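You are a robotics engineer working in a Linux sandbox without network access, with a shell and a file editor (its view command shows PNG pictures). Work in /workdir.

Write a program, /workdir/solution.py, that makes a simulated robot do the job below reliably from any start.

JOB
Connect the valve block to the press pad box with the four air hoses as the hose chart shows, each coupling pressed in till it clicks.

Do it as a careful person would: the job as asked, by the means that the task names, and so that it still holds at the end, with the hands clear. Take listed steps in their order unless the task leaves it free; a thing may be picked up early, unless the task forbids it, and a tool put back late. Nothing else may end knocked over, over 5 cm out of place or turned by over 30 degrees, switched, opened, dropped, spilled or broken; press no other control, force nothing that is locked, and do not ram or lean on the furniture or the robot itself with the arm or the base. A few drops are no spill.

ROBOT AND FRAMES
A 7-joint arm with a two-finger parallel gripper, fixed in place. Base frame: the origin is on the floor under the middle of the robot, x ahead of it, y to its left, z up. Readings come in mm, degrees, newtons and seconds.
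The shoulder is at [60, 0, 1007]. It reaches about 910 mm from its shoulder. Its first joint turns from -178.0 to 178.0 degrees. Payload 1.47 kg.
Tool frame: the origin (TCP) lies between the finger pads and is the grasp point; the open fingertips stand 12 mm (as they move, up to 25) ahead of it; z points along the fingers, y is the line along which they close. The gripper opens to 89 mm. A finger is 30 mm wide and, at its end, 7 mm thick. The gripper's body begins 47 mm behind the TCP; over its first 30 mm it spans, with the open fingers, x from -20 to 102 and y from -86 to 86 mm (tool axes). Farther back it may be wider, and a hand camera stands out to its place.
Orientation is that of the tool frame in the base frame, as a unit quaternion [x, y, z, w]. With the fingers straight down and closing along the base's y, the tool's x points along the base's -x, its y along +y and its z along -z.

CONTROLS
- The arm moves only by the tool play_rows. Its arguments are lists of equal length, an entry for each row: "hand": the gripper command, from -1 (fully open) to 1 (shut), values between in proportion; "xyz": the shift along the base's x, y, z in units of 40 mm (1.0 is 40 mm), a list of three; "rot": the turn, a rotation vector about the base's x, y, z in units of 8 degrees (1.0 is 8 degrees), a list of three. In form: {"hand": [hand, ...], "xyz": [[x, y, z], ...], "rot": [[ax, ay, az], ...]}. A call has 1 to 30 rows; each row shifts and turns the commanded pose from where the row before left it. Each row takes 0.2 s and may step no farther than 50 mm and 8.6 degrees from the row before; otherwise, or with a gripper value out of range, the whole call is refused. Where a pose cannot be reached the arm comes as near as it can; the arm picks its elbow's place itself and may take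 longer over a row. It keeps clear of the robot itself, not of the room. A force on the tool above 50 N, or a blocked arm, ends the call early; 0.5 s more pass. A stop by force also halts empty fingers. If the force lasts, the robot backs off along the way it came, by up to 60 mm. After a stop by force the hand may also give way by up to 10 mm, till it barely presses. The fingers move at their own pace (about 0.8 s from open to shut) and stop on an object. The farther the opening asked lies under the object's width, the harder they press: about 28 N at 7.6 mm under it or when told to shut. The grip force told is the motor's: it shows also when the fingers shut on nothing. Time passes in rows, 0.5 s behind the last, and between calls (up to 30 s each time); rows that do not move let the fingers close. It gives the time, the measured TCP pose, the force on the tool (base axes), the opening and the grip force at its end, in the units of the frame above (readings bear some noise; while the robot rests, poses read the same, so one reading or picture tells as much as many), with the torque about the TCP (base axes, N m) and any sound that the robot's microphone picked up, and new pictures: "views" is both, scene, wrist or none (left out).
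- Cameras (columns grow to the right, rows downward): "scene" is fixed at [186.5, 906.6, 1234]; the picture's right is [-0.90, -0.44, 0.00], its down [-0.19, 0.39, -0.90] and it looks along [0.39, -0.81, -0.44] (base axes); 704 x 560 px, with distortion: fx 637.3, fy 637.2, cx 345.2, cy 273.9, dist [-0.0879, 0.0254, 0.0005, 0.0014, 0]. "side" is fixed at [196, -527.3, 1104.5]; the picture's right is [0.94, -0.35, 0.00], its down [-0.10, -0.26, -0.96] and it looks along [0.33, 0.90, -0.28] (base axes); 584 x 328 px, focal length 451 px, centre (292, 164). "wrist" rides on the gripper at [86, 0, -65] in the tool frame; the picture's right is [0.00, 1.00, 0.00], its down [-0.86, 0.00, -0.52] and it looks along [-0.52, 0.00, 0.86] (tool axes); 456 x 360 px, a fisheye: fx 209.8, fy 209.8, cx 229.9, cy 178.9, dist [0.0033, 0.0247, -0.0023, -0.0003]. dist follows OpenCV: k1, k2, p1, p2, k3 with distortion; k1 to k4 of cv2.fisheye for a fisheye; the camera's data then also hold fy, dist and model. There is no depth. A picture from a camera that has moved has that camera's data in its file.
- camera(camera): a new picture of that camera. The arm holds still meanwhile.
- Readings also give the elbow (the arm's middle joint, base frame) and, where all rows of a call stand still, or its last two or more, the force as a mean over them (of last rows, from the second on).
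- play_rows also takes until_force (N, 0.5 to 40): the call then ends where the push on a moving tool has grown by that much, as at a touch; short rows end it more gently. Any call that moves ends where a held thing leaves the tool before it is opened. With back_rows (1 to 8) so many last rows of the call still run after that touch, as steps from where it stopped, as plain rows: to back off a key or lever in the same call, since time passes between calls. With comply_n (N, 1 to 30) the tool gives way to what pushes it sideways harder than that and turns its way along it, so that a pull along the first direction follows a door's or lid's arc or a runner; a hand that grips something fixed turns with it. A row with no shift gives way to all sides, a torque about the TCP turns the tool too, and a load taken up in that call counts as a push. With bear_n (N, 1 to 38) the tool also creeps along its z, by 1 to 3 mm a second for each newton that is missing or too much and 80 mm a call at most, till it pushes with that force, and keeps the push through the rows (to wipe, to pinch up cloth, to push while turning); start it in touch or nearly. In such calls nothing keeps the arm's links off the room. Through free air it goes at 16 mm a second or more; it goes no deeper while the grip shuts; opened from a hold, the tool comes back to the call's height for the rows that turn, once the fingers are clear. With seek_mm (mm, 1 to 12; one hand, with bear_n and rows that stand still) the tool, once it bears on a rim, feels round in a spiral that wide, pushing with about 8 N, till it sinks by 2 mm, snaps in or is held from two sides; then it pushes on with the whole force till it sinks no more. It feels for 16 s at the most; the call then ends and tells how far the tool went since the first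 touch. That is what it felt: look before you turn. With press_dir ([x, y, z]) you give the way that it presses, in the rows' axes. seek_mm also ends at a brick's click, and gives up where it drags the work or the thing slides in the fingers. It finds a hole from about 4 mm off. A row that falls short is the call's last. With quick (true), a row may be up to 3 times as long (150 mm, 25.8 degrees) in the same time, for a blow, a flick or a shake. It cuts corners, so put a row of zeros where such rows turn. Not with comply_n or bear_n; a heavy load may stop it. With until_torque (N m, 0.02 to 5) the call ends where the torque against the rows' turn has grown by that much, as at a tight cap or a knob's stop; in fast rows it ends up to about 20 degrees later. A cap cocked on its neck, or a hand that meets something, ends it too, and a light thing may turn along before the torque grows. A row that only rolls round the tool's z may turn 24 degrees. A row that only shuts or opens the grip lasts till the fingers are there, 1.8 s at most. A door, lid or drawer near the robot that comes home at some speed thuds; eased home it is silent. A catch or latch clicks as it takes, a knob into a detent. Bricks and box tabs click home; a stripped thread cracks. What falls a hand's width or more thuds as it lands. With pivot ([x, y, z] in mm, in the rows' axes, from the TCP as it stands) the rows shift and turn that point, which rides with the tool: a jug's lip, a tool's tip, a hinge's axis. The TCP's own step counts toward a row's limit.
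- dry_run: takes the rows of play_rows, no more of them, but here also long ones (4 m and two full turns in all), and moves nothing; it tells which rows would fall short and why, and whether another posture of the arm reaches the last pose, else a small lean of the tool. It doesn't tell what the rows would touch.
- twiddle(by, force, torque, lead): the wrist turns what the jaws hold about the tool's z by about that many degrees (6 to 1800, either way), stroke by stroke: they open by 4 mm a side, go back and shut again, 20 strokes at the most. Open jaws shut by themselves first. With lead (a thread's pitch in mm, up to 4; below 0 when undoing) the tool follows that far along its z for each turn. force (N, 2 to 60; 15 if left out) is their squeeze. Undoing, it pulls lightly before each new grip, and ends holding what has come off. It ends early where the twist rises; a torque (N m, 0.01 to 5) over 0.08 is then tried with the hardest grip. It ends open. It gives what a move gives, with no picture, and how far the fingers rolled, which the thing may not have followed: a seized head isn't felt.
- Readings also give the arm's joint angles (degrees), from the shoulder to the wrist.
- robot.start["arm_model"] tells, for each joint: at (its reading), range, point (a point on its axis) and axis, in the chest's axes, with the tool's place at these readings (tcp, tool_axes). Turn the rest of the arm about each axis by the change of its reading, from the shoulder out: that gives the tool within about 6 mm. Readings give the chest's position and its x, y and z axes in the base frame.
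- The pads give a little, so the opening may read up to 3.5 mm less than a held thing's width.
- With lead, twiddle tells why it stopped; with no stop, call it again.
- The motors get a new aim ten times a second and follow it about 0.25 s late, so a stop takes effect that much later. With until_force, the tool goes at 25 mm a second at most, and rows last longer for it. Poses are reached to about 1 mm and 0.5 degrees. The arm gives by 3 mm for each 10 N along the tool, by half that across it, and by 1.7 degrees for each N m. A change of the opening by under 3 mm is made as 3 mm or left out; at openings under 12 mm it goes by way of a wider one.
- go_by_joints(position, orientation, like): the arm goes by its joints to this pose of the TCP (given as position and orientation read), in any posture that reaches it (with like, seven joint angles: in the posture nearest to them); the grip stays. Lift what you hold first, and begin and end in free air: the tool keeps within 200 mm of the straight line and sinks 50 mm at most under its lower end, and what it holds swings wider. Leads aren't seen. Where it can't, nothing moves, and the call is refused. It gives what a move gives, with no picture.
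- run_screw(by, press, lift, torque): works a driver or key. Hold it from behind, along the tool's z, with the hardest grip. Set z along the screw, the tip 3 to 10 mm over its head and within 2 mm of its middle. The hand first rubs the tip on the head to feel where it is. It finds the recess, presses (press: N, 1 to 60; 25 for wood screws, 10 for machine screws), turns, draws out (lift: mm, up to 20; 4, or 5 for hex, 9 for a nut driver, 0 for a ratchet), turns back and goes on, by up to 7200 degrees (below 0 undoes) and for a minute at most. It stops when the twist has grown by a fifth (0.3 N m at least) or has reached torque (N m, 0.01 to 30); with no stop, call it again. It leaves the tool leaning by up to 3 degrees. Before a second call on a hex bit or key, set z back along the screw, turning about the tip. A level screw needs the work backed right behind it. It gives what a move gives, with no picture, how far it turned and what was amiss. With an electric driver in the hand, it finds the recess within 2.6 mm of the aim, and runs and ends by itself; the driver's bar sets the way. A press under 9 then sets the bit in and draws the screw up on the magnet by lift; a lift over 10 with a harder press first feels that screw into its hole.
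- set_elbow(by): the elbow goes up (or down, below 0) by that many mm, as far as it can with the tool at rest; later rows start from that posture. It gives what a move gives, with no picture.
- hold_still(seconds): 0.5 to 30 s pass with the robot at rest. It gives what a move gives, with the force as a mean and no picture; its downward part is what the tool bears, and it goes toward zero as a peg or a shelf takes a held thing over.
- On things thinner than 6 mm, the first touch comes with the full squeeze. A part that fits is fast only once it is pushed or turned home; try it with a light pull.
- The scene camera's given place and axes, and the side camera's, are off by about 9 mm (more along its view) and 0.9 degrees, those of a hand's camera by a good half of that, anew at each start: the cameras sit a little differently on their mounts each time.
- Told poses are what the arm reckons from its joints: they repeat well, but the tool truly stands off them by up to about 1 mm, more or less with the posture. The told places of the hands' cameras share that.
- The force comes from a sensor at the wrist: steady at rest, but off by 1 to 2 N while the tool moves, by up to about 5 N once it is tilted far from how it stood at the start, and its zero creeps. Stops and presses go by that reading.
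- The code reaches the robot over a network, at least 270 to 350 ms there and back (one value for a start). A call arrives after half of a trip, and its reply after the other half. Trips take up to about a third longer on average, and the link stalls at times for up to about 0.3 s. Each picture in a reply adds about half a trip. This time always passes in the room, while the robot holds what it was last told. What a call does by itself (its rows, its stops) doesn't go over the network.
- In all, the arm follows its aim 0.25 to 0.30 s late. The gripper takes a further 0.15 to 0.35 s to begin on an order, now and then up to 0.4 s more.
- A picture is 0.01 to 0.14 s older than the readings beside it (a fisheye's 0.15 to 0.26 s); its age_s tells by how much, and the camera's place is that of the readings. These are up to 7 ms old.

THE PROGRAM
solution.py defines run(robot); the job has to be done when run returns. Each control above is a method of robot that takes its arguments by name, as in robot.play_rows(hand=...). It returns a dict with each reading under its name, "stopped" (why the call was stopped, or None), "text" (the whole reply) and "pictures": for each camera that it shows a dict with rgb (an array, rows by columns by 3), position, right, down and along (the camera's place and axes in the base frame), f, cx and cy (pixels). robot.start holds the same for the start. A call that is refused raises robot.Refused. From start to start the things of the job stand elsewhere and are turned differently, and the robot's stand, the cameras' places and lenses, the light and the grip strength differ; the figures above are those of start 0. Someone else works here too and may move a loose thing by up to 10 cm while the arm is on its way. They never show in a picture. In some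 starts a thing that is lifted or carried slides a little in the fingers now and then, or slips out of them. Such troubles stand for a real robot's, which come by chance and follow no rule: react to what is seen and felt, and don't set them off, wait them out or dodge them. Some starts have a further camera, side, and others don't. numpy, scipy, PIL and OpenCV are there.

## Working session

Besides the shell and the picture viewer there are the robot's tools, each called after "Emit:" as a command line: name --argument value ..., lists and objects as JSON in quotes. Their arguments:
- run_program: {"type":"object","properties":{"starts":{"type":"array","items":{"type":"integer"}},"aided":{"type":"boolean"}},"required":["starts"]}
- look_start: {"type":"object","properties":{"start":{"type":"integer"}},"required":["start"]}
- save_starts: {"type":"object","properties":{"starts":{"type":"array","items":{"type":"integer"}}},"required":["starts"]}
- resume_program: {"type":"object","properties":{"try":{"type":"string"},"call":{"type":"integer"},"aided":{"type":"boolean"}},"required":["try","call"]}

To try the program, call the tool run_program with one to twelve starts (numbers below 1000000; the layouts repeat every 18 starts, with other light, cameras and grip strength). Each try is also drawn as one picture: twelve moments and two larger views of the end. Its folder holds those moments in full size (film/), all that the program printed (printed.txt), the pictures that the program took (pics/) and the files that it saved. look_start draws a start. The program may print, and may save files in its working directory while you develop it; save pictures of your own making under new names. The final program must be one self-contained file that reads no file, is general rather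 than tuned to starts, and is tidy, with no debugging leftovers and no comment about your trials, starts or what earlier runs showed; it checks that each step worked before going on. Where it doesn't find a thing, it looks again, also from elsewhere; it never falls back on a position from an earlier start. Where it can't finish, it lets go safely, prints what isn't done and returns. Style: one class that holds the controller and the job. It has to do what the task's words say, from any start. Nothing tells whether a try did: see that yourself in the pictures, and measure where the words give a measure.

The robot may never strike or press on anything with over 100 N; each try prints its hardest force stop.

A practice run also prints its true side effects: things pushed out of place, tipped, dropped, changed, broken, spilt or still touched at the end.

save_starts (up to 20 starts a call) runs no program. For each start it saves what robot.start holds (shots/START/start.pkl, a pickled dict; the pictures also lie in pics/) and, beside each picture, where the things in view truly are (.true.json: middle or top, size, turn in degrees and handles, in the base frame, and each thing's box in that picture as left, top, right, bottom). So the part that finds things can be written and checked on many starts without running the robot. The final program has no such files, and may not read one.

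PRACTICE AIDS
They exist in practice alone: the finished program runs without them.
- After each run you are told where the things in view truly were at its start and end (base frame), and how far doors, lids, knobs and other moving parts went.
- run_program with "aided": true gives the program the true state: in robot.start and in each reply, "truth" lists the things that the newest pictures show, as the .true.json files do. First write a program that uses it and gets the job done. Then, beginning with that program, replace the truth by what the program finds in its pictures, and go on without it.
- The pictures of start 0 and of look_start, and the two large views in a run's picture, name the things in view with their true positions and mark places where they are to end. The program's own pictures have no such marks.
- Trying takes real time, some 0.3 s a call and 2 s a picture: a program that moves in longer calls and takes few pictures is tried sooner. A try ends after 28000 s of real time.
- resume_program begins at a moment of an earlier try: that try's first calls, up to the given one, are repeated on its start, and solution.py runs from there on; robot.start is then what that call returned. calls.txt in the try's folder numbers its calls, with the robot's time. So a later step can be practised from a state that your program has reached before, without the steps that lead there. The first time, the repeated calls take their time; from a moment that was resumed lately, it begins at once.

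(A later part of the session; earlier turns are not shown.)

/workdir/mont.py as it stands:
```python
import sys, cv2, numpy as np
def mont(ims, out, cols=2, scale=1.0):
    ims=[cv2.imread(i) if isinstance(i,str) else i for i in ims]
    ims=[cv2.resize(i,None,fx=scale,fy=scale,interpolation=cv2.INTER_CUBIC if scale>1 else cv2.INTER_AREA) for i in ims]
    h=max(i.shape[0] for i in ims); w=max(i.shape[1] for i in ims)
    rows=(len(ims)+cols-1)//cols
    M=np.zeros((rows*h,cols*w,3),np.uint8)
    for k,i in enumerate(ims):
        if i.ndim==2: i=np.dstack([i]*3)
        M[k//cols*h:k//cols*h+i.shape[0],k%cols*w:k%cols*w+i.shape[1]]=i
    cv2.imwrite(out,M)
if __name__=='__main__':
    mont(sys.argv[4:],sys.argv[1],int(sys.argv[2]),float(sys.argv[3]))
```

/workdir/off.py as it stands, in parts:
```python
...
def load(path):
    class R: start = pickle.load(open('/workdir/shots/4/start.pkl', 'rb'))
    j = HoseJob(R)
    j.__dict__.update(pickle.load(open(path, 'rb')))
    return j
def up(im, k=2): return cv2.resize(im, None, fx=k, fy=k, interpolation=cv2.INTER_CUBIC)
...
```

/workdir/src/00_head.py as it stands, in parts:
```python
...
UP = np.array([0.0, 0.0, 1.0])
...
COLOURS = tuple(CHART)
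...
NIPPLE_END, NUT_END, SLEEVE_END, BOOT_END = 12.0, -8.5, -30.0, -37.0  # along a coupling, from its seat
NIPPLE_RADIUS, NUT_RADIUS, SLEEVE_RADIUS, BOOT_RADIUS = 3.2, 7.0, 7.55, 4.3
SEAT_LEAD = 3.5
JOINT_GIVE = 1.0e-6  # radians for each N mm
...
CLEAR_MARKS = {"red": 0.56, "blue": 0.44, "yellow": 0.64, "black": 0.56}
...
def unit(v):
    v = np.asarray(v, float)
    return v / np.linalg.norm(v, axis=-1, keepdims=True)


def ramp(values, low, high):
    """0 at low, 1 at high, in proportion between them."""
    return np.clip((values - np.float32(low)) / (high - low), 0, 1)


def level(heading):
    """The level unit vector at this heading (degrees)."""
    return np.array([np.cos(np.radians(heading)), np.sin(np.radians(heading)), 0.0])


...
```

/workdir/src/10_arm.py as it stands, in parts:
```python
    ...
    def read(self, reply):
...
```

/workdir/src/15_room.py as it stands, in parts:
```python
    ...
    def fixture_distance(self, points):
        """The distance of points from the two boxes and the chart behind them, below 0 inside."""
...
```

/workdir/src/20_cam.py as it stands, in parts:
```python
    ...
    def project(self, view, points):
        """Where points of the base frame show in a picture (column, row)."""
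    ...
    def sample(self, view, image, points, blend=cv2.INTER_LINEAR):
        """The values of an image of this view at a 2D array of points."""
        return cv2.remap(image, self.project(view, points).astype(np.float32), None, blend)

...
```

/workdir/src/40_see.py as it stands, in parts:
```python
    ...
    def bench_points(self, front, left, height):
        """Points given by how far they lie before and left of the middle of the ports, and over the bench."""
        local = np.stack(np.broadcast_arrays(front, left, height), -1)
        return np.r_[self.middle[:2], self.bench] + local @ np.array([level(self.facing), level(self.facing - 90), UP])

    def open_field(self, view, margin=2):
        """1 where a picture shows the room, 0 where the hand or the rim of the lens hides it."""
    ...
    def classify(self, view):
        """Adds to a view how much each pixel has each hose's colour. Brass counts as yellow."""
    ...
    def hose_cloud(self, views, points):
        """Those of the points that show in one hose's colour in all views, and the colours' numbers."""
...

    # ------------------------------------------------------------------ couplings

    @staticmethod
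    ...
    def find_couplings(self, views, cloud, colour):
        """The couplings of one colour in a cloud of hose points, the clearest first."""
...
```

View /workdir/v/a.png

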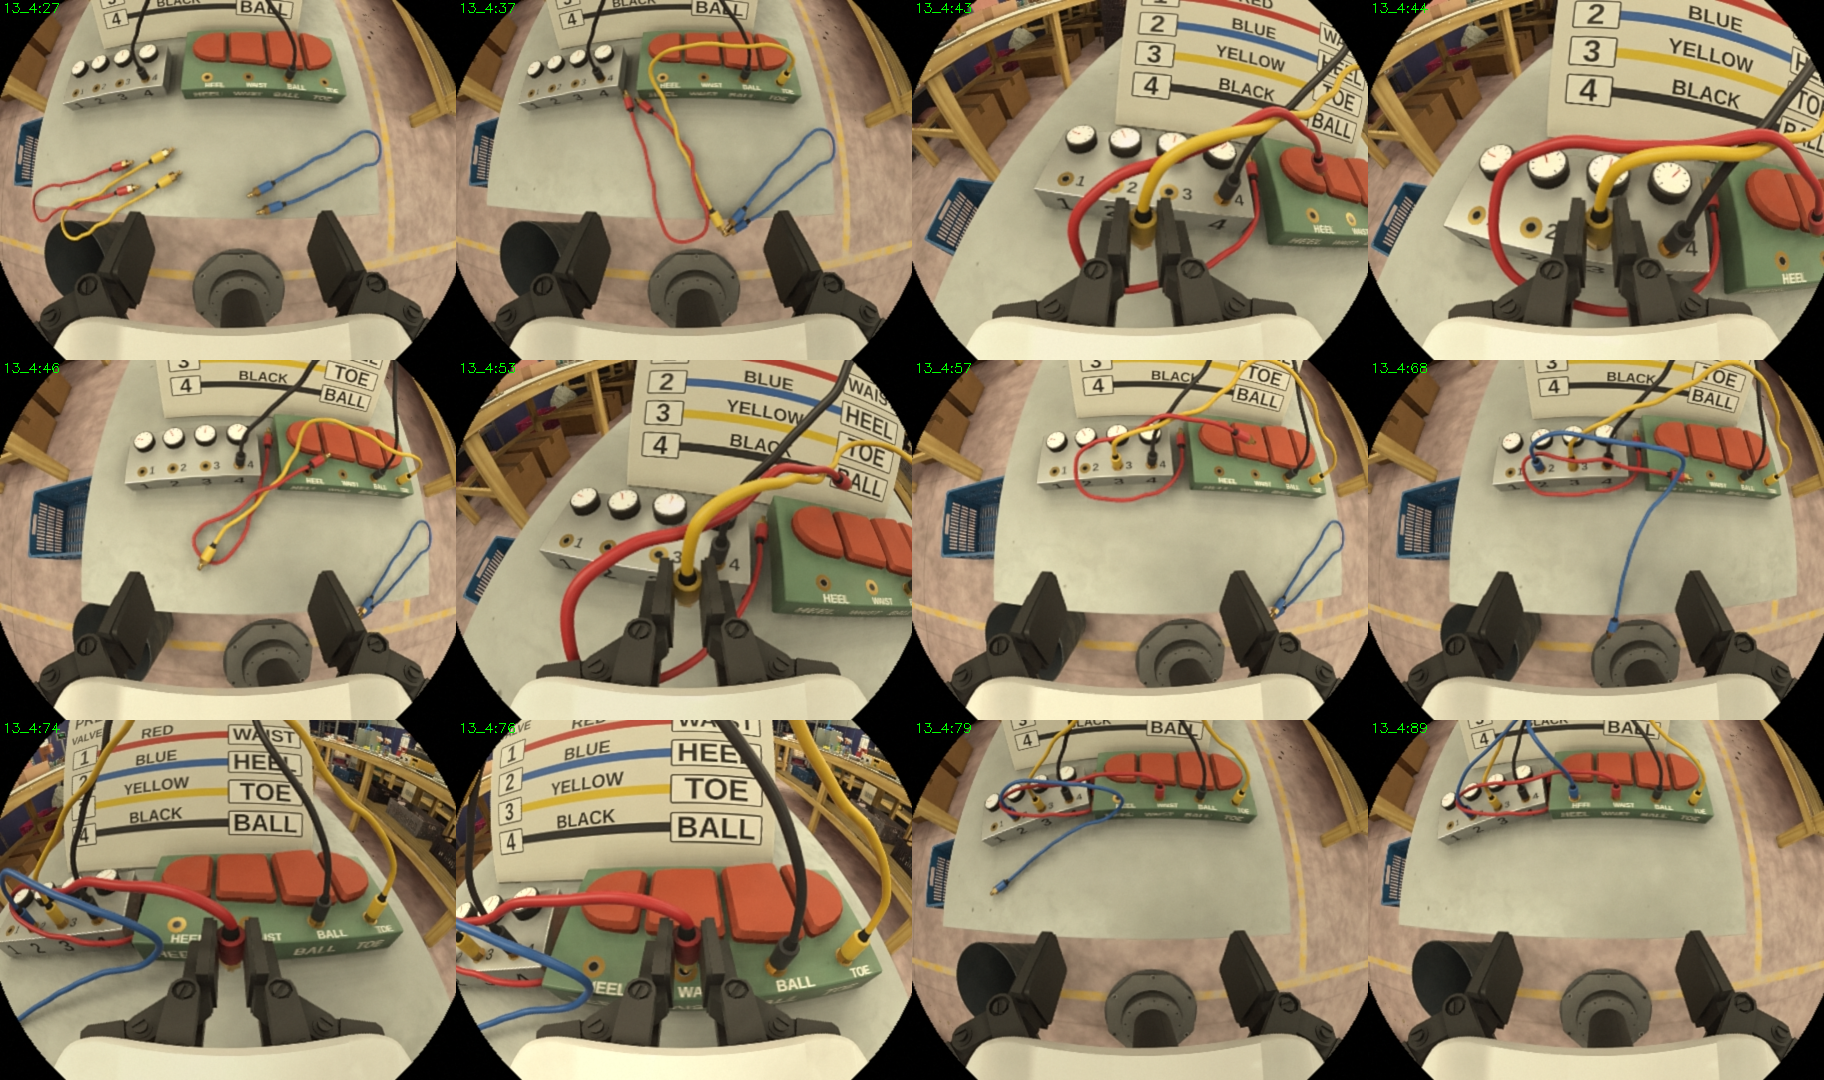

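```bash
cd /workdir && cat > t6.py <<'E'
from off import *
ims=[]
for f in ('runs/013_start4/log.pkl','runs/013_start0/log.pkl','runs/013_start12/log.pkl','runs/013_start8/log.pkl','data/a3.pkl','data/a6.pkl','data/a9.pkl','data/a14.pkl'):
    j=load(f); V=j.log[:10] if 'runs' in f else [v for v in j.log if v['gap']>80]
    for l in (230,-210):
        c=j.bench_points(140,l,5)
        G=j.bench_points(*np.mgrid[10:290:0.8,l+170:l-170:-0.8],5)
        v=min(V,key=lambda v:np.linalg.norm(v['position']-c)+3000*(1-j.sample(v,j.open_field(v),G).mean()))
        ims.append(j.sample(v,v['rgb'],G,cv2.INTER_CUBIC)[...,::-1])
mont(ims,'v/a.png',4)
for n in (4,8,0,12):
    j=load(f'runs/013_start{n}/log.pkl')
    X=[];Y=[];F=[]
    for t,sh,tu,k,o,a,b in j.trace:
        if not o and np.linalg.norm(sh)>30: F.append(b[2])
        if not o and k==2 and tu is not None and abs((b[2]-a[2])[2])>3:
            X.append(b[2]-a[2]); Y.append(b[0]-a[0]-sh)
    X,Y=np.array(X),np.array(Y)
    C=np.linalg.lstsq(X,Y,rcond=None)[0].T
    print(n,'free force range',np.percentile(F,[2,98],axis=0).ravel(),'C',C.ravel(),(Y-X@C.T).std(0))
E
python3 t6.py; grep -B14 -A9 "bore.*False" runs/013_start8/notes.txt | grep -E "bear|bore" | sed -n 1,34p
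```

```text
4 free force range [-0.28 -0.38 -1.08  1.36  2.91  3.  ] C [ 0.23 -0.    0.22 -0.18  0.5   0.05  0.18 -0.04  0.77] [0.31 0.53 0.84]
8 free force range [-0.4  -0.78 -0.38  0.78  0.4   1.  ] C [ 0.39 -0.03  0.24  0.07  0.17  0.02  0.59 -0.    0.8 ] [0.53 0.69 1.43]
0 free force range [-0.36 -0.8  -0.83  1.4   0.51  0.4 ] C [ 0.35 -0.14  0.23  0.1   0.12  0.12  0.47  0.05  0.83] [0.48 0.65 1.42]
12 free force range [-0.4  -0.19 -0.59  0.59  1.1   0.89] C [ 0.09 -0.29  0.22  0.11 -0.04  0.06  0.47 -0.3   0.79] [0.38 0.74 1.09]
[439|42]   bear [-0.3 -0.3  8.2] [ 0.  -0.9  5.3] 16.0 False
[440|42]   bear [-0.2 -0.3  7.2] [-0.8  0.1  9.3] 16.0 False
[444|42]   bear [-1.1 -0.1  4.2] [ 1.  -0.9  9. ] 16.0 False
[445|42]   bear [-1.1 -0.   3. ] [-2.   0.5 18.7] 16.0 False
[449|42]   bear [-0.7 -0.2  2.7] [-0.7 -0.2 20.6] 16.0 False
[450|42]   bear [-0.7 -0.1  2.3] [-1.6 -0.6 26.4] 16.0 False
[454|42]   bear [-0.5 -0.2 -0.7] [-1.8  0.  24.8] 15.7 False
[454|42]   bore [-0.5 -0.2 -0.7] [-1.8  0.  24.8] 15.7 False
[464|42]   bear [0.1 0.1 2.3] [ 0.1 -0.5  0.9] 10.4 False
[465|42]   bear [ 0.2 -0.1  2. ] [0.1 0.  7.2] 10.4 False
[469|42]   bear [ 0.6 -0.4  1.5] [ 0.1 -0.4 16. ] 10.4 False
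[471|42]   bear [-0.7 -0.3  1.4] [ 0.4 -0.5 21.2] 10.4 False
[474|42]   bear [-0.9 -0.3 -2.7] [ 1.9 -1.1 21.1] 10.4 True
[474|42]   bore [-0.9 -0.3 -2.7] [ 1.9 -1.1 21.1] 10.4 True
[570|52]   bear [-1.  -0.1  8.7] [-1.1  0.2  5.6] 15.7 False
[571|52]   bear [-1.  -0.2  7.8] [-0.9 -0.1  9.4] 15.7 False
[575|52]   bear [-0.7 -0.3  5. ] [-0.7  0.5 11. ] 15.7 False
[576|52]   bear [-0.7 -0.3  4.9] [-1.9 -0.5 19. ] 15.7 False
[580|52]   bear [-0.4 -0.2  4.3] [-0.1 -0.3 20.3] 15.7 False
[581|52]   bear [-0.3 -0.2  4.2] [ 0.  -0.2 25.6] 15.7 False
[585|52]   bear [ 0.5 -0.3  2.5] [ 0.4  0.2 27.7] 15.7 False
[586|52]   bear [ 0.6 -0.4  2.4] [ 2.7 -0.1 31.1] 15.7 False
[590|52]   bore [ 0.7 -0.3  1.3] [ 2.7  0.6 33. ] 15.7 False
[602|52]   bear [0.1 0.7 2.6] [-0.1  0.3  1.6] 10.8 False
[604|52]   bear [-0.1  0.3  2.3] [-0.3  0.5  6.9] 10.8 False
[607|52]   bear [-0.  -0.1  1.9] [-0.2  0.4 15.3] 10.4 False
[609|52]   bear [-0.2  0.1  1.7] [-0.7 -0.2 21.8] 10.4 False
[612|52]   bear [ 1.  -0.2 -2.6] [ 5.7  1.3 22.3] 10.8 True
[612|52]   bore [ 1.  -0.2 -2.6] [ 5.7  1.3 22.3] 10.8 True
[907|82]   bear [-0.2 -0.1  7.7] [-0.1  0.1  4.6] 15.7 False
[909|82]   bear [-0.2  0.1  7.2] [-0.2  0.5  9.2] 15.7 False
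[913|82]   bear [-1.9  0.4  3.7] [-0.8  0.7 10.5] 15.7 False
[914|82]   bear [-1.3 -0.   3.1] [-2.5  0.8 16.9] 15.7 False
[918|82]   bear [-0.2  0.   2.2] [-0.3  0.6 19.4] 15.7 False
```

View /workdir/v/a.png

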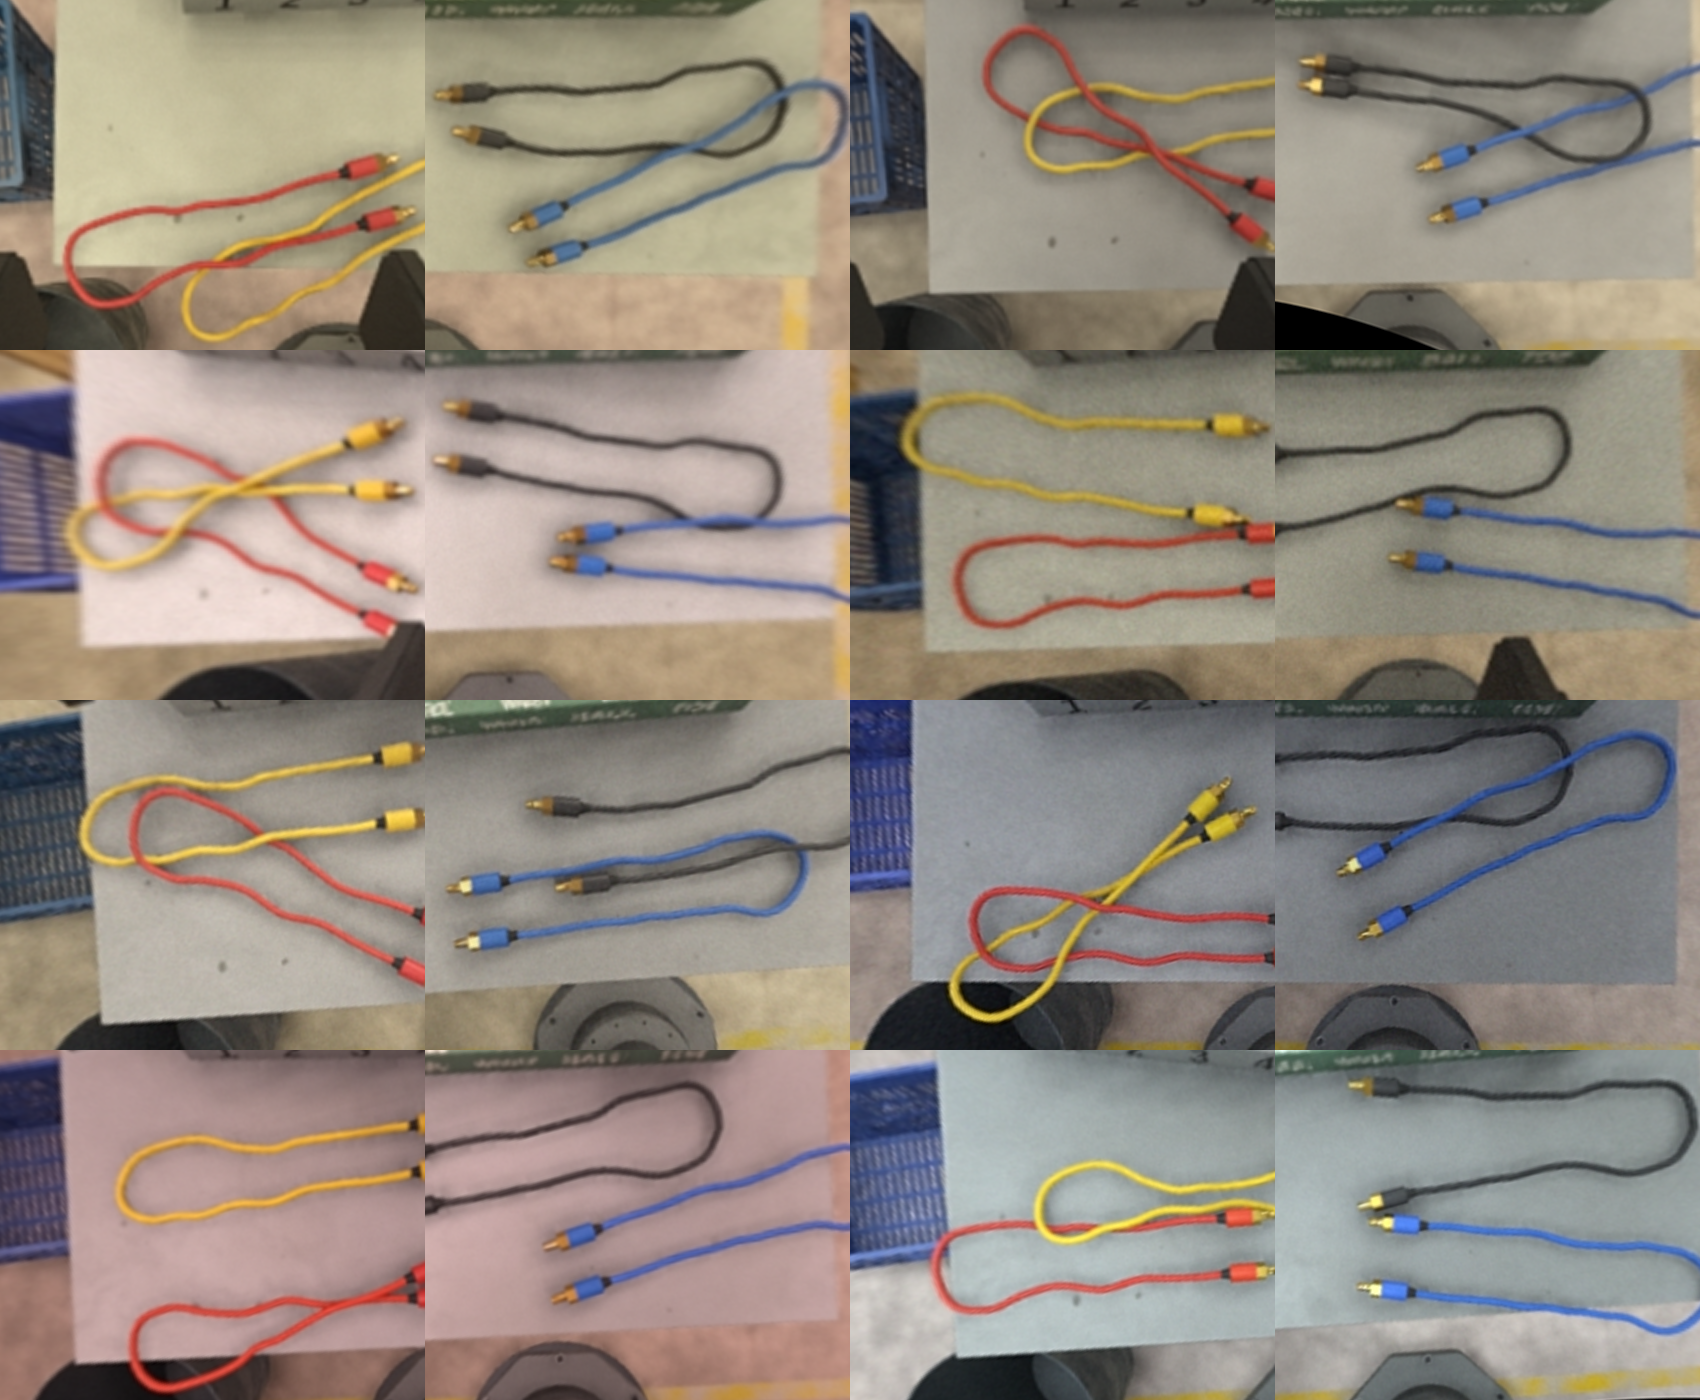

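```bash
cd /workdir && python3 - <<'E'
s=open('src/40_see.py').read()
s=s.replace('''    # ------------------------------------------------------------------ couplings
''','''    def crossings(self, views, cloud):
        """How often each hose (row) passes under each other one (column), by the pieces that it shows in."""
        counts = np.zeros((len(views), 4, 4))
        brush = np.ones((5, 5), np.uint8)
        for view, count in zip(views, counts):
            dark = view["classes"][..., 4] > 0.8
            masks = []
            for kind, colour in enumerate(COLOURS):
                near = np.zeros(dark.shape, np.uint8)
                pixels = np.round(self.project(view, cloud[0][cloud[1] == kind])).astype(int)
                near[tuple(np.clip(pixels[:, ::-1], 0, np.subtract(dark.shape, 1)).T)] = 1
                shade = dark if colour == "black" else (view["classes"][..., kind] > 0.5) & ~dark
                masks.append(cv2.dilate(near, brush, iterations=2) * shade)
            for lower, upper in itertools.permutations(range(4), 2):
                _, pieces, sizes, _ = cv2.connectedComponentsWithStats(masks[lower])
                met = np.unique(pieces[cv2.dilate(masks[upper], brush) > 0])
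                count[lower, upper] = max((sizes[met[met > 0], cv2.CC_STAT_AREA] > 40).sum() - 1, 0)
        return np.sort(counts, 0)[-3:].mean(0)

    # ------------------------------------------------------------------ couplings
''')
open('src/40_see.py','w').write(s)
E
cat > t6.py <<'E'
from off import *
for f,k in (('runs/013_start4/log.pkl',6),('runs/013_start4/log.pkl',36),('runs/013_start4/log.pkl',45),('runs/013_start0/log.pkl',6),('runs/013_start12/log.pkl',6),('runs/013_start8/log.pkl',6),('data/a3.pkl',0),('data/a6.pkl',0),('data/a9.pkl',0),('data/a14.pkl',0)):
    j=load(f); V=j.log[k:k+4] if 'runs' in f else [v for v in j.log if v['gap']>80][-4:]
    j.ports=V[0].get('ports',j.ports)
    V=[j.classify(v) for v in V]
    cl=j.hose_cloud(V,j.bench_points(*np.mgrid[-140:330:4,-520:520:4,3:280:4]))
    X=j.crossings(V,cl)
    print(f[-16:],k,[f'{COLOURS[a]}<{COLOURS[b]} {X[a,b]:.1f}' for a in range(4) for b in range(4) if X[a,b]])
E
python3 t6.py
```

```text
3_start4/log.pkl 6 ['red<yellow 2.0', 'red<black 0.3', 'blue<yellow 0.7', 'blue<black 3.0', 'yellow<red 1.3', 'yellow<black 1.7', 'black<blue 2.7', 'black<yellow 2.0']
3_start4/log.pkl 36 ['red<yellow 10.3', 'red<black 9.0', 'blue<black 2.0', 'yellow<black 1.7', 'black<red 3.0', 'black<yellow 4.7']
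3_start4/log.pkl 45 ['red<yellow 7.0', 'red<black 7.0', 'blue<black 2.0', 'yellow<red 2.3', 'yellow<black 3.3', 'black<red 5.0', 'black<yellow 5.3']
3_start0/log.pkl 6 ['red<yellow 1.7', 'red<black 1.0', 'blue<yellow 1.0', 'blue<black 2.7', 'yellow<red 4.0', 'yellow<blue 0.3', 'yellow<black 1.3', 'black<blue 0.7', 'black<yellow 0.7']
_start12/log.pkl 6 ['red<yellow 3.7', 'blue<black 1.7', 'yellow<red 0.7', 'yellow<black 0.7', 'black<blue 2.0', 'black<yellow 1.3']
3_start8/log.pkl 6 ['red<yellow 2.0', 'blue<yellow 1.3', 'yellow<red 1.7', 'yellow<blue 1.0', 'yellow<black 2.7', 'black<blue 0.3', 'black<yellow 1.0']
data/a3.pkl 0 ['red<yellow 3.0', 'red<black 3.0', 'blue<yellow 1.0', 'blue<black 3.0', 'yellow<red 3.0', 'yellow<blue 1.0', 'yellow<black 2.7', 'black<blue 1.0', 'black<yellow 2.3']
data/a6.pkl 0 ['red<yellow 3.0', 'red<black 3.0', 'blue<yellow 1.3', 'blue<black 1.0', 'yellow<red 4.0', 'yellow<blue 1.3', 'yellow<black 5.3', 'black<blue 2.0', 'black<yellow 1.7']
data/a9.pkl 0 ['red<yellow 0.3', 'red<black 1.3', 'blue<yellow 1.0', 'yellow<red 1.0', 'yellow<blue 0.7', 'yellow<black 1.7', 'black<yellow 0.3']
data/a14.pkl 0 ['red<yellow 3.7', 'red<black 1.0', 'blue<yellow 1.0', 'yellow<red 1.0', 'yellow<blue 1.0', 'yellow<black 5.0', 'black<yellow 1.0']
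```

```bash
cd /workdir && python3 - <<'E'
s=open('src/40_see.py').read()
a=s.index('    def crossings'); b=s.index('    # ------------------------------------------------------------------ couplings')
s=s[:a]+'''    def trace_hose(self, views, coupling):
        """The course of a hose from one of its couplings on, and how clearly each point of it shows."""
        kind = COLOURS.index(coupling["colour"])
        images = []
        for view in views:
            own = cv2.GaussianBlur(view["classes"][..., kind] * view["slender"][..., kind], (0, 0), 1.2)
            unknown = np.maximum(view["classes"][..., :4].max(-1), 1 - view["open"])
            images.append(np.maximum(own * view["open"], 0.45 * unknown) - np.float32(0.45))
        paths = (coupling["seat"] + self.scale * BOOT_END * coupling["axis"])[None, None]
        ways, marks, totals = -coupling["axis"][None], np.zeros((1, 1)), np.zeros(1)
        for _ in range(int(self.scale * HOSE_LENGTH / HOSE_STEP)):
            parents = np.arange(5000) % len(ways)
            bends = self.random.normal(size=(len(parents), 3)) * 0.2
            turned = unit(ways[parents] + bends)
            points = paths[parents, -1] + HOSE_STEP * turned
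            shown = np.array([self.sample(view, image, points[None])[0] for view, image in zip(views, images)])
            shown = (shown + np.minimum(shown, 0)).mean(0)
            height = points[:, 2] - self.bench
            on_bench = (points - self.middle) @ level(self.facing) < 210
            blocked = (self.fixture_distance(points) < 0) | (height < 1) & on_bench
            sums = totals[parents] + shown - 0.7 * ((turned - ways[parents]) ** 2).sum(1) - 0.3 * blocked - 0.04 * ramp(abs(height - 4), 0, 20)
            order = np.argsort(-sums)
            keep = order[np.sort(np.unique(np.round(points[order] / 3) @ [1e6, 1e3, 1], return_index=True)[1])[:400]]
            paths = np.concatenate([paths[parents[keep]], points[keep, None]], 1)
            ways, marks, totals = turned[keep], np.c_[marks[parents[keep]], shown[keep]], sums[keep]
        return paths[0], marks[0]

'''+s[b:]
open('src/40_see.py','w').write(s)
s=open('src/00_head.py').read()
s=s.replace('SEAT_LEAD','HOSE_LENGTH, HOSE_STEP = 500.0, 8.0\nSEAT_LEAD',1)
open('src/00_head.py','w').write(s)
E
cat > t10.py <<'E'
"""trace check: t10.py RUN_START:k ..."""
from off import *
ims=[]
for x in sys.argv[1:]:
    r,k=x.split(':'); a,n=r.split('_'); k=int(k)
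    j=load(f'runs/{int(a):03d}_start{n}/log.pkl'); V=j.log[k:k+4]
    j.ports=V[0]['ports']; j.seated=V[0]['seated']
    V=[j.classify(v) for v in V]
    cl=j.hose_cloud(V,j.bench_points(*np.mgrid[-140:330:4,-520:520:4,3:280:4]))
    v=V[1]; im=up(v['rgb'][...,::-1]); out=[]
    for c in COLOURS:
        S=[l for l,cc in j.seated.items() if cc==c]
        if len(S)==2: continue
        F=[f for f in j.find_couplings(V,cl,c) if f['mark']>CLEAR_MARKS[c] and all(np.linalg.norm(f['seat']-j.ports[l])>15 for l in j.seated)]
        E=[dict(colour=c,seat=j.ports[l],axis=-UP) for l in S]+F
        if not E: continue
        t=time.time(); P,m=j.trace_hose(V,E[0])
        for p,mm in zip(j.project(v,P),m): cv2.circle(im,tuple((p*2+.5).round().astype(int).tolist()),2,(0,255,0) if mm>.15 else (255,0,255),-1)
        cov=np.median([j.sample(w,w['classes'],np.vstack([P[1:-6],(P[1:-6]+P[2:-5])/2])[None])[0] for w in V],0)
        d=np.linalg.norm(P-(E[1]['seat']-37*E[1]['axis']),axis=1) if len(E)>1 else np.zeros(1)
        out.append(f"{c} L{d.argmin()*8/j.scale:.0f}/{d.min():.0f} zmax{P[:,2].max()-j.bench:.0f} cov{(cov>.6).sum(0)}")
    print(x,*out,round(time.time()-t,1)); ims.append(im[:520,60:860])
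mont(ims,'v/a.png',3,.75)
E
python3 t10.py 13_4:6 13_4:36 13_4:45 13_4:88 13_0:6 13_0:76 13_12:6 13_12:90 13_8:16
```

```text
13_4:6 red L496/8 zmax9 cov[112   0   0   0   0] blue L496/20 zmax12 cov[ 0 89  0  0  0] yellow L0/45 zmax8 cov[ 0  0 85  0  0] black L496/6 zmax8 cov[  0   4   0 104 106] 0.3
13_4:36 blue L24/23 zmax8 cov[0 0 0 0 0] yellow L496/9 zmax120 cov[  0   0 108   0   0] 0.2
13_4:45 red L0/0 zmax45 cov[94  0  4  0  1] blue L0/23 zmax259 cov[ 0 49  0  0  0] yellow L496/9 zmax126 cov[  2   0 108   0   0] 0.2
13_4:88 red L0/0 zmax144 cov[109   0   0   0   1] 0.2
13_0:6 red L494/12 zmax17 cov[103   0   3   0   0] blue L0/44 zmax57 cov[ 0 26  0 80 83] yellow L494/16 zmax11 cov[  5   0 105   0   0] black L494/8 zmax16 cov[  0   3   0 105 107] 0.2
13_0:76 blue L0/43 zmax224 cov[ 0 33  0  0 19] 0.2
13_12:6 red L0/39 zmax8 cov[75  0 30  0  0] blue L0/31 zmax239 cov[ 0 39  0  0  0] yellow L493/7 zmax12 cov[  1   0 110   0   0] black L485/2 zmax8 cov[  0   6   0 104 107] 0.3
13_12:90 blue L0/0 zmax139 cov[ 0 75  0  0 15] 0.3
13_8:16 red L488/6 zmax8 cov[116   0   0   0   0] blue L495/5 zmax8 cov[ 0 82  0  0  0] yellow L488/6 zmax9 cov[  0   0 116   0   0] black L0/128 zmax149 cov[  0   0   0 115 115] 0.3
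```

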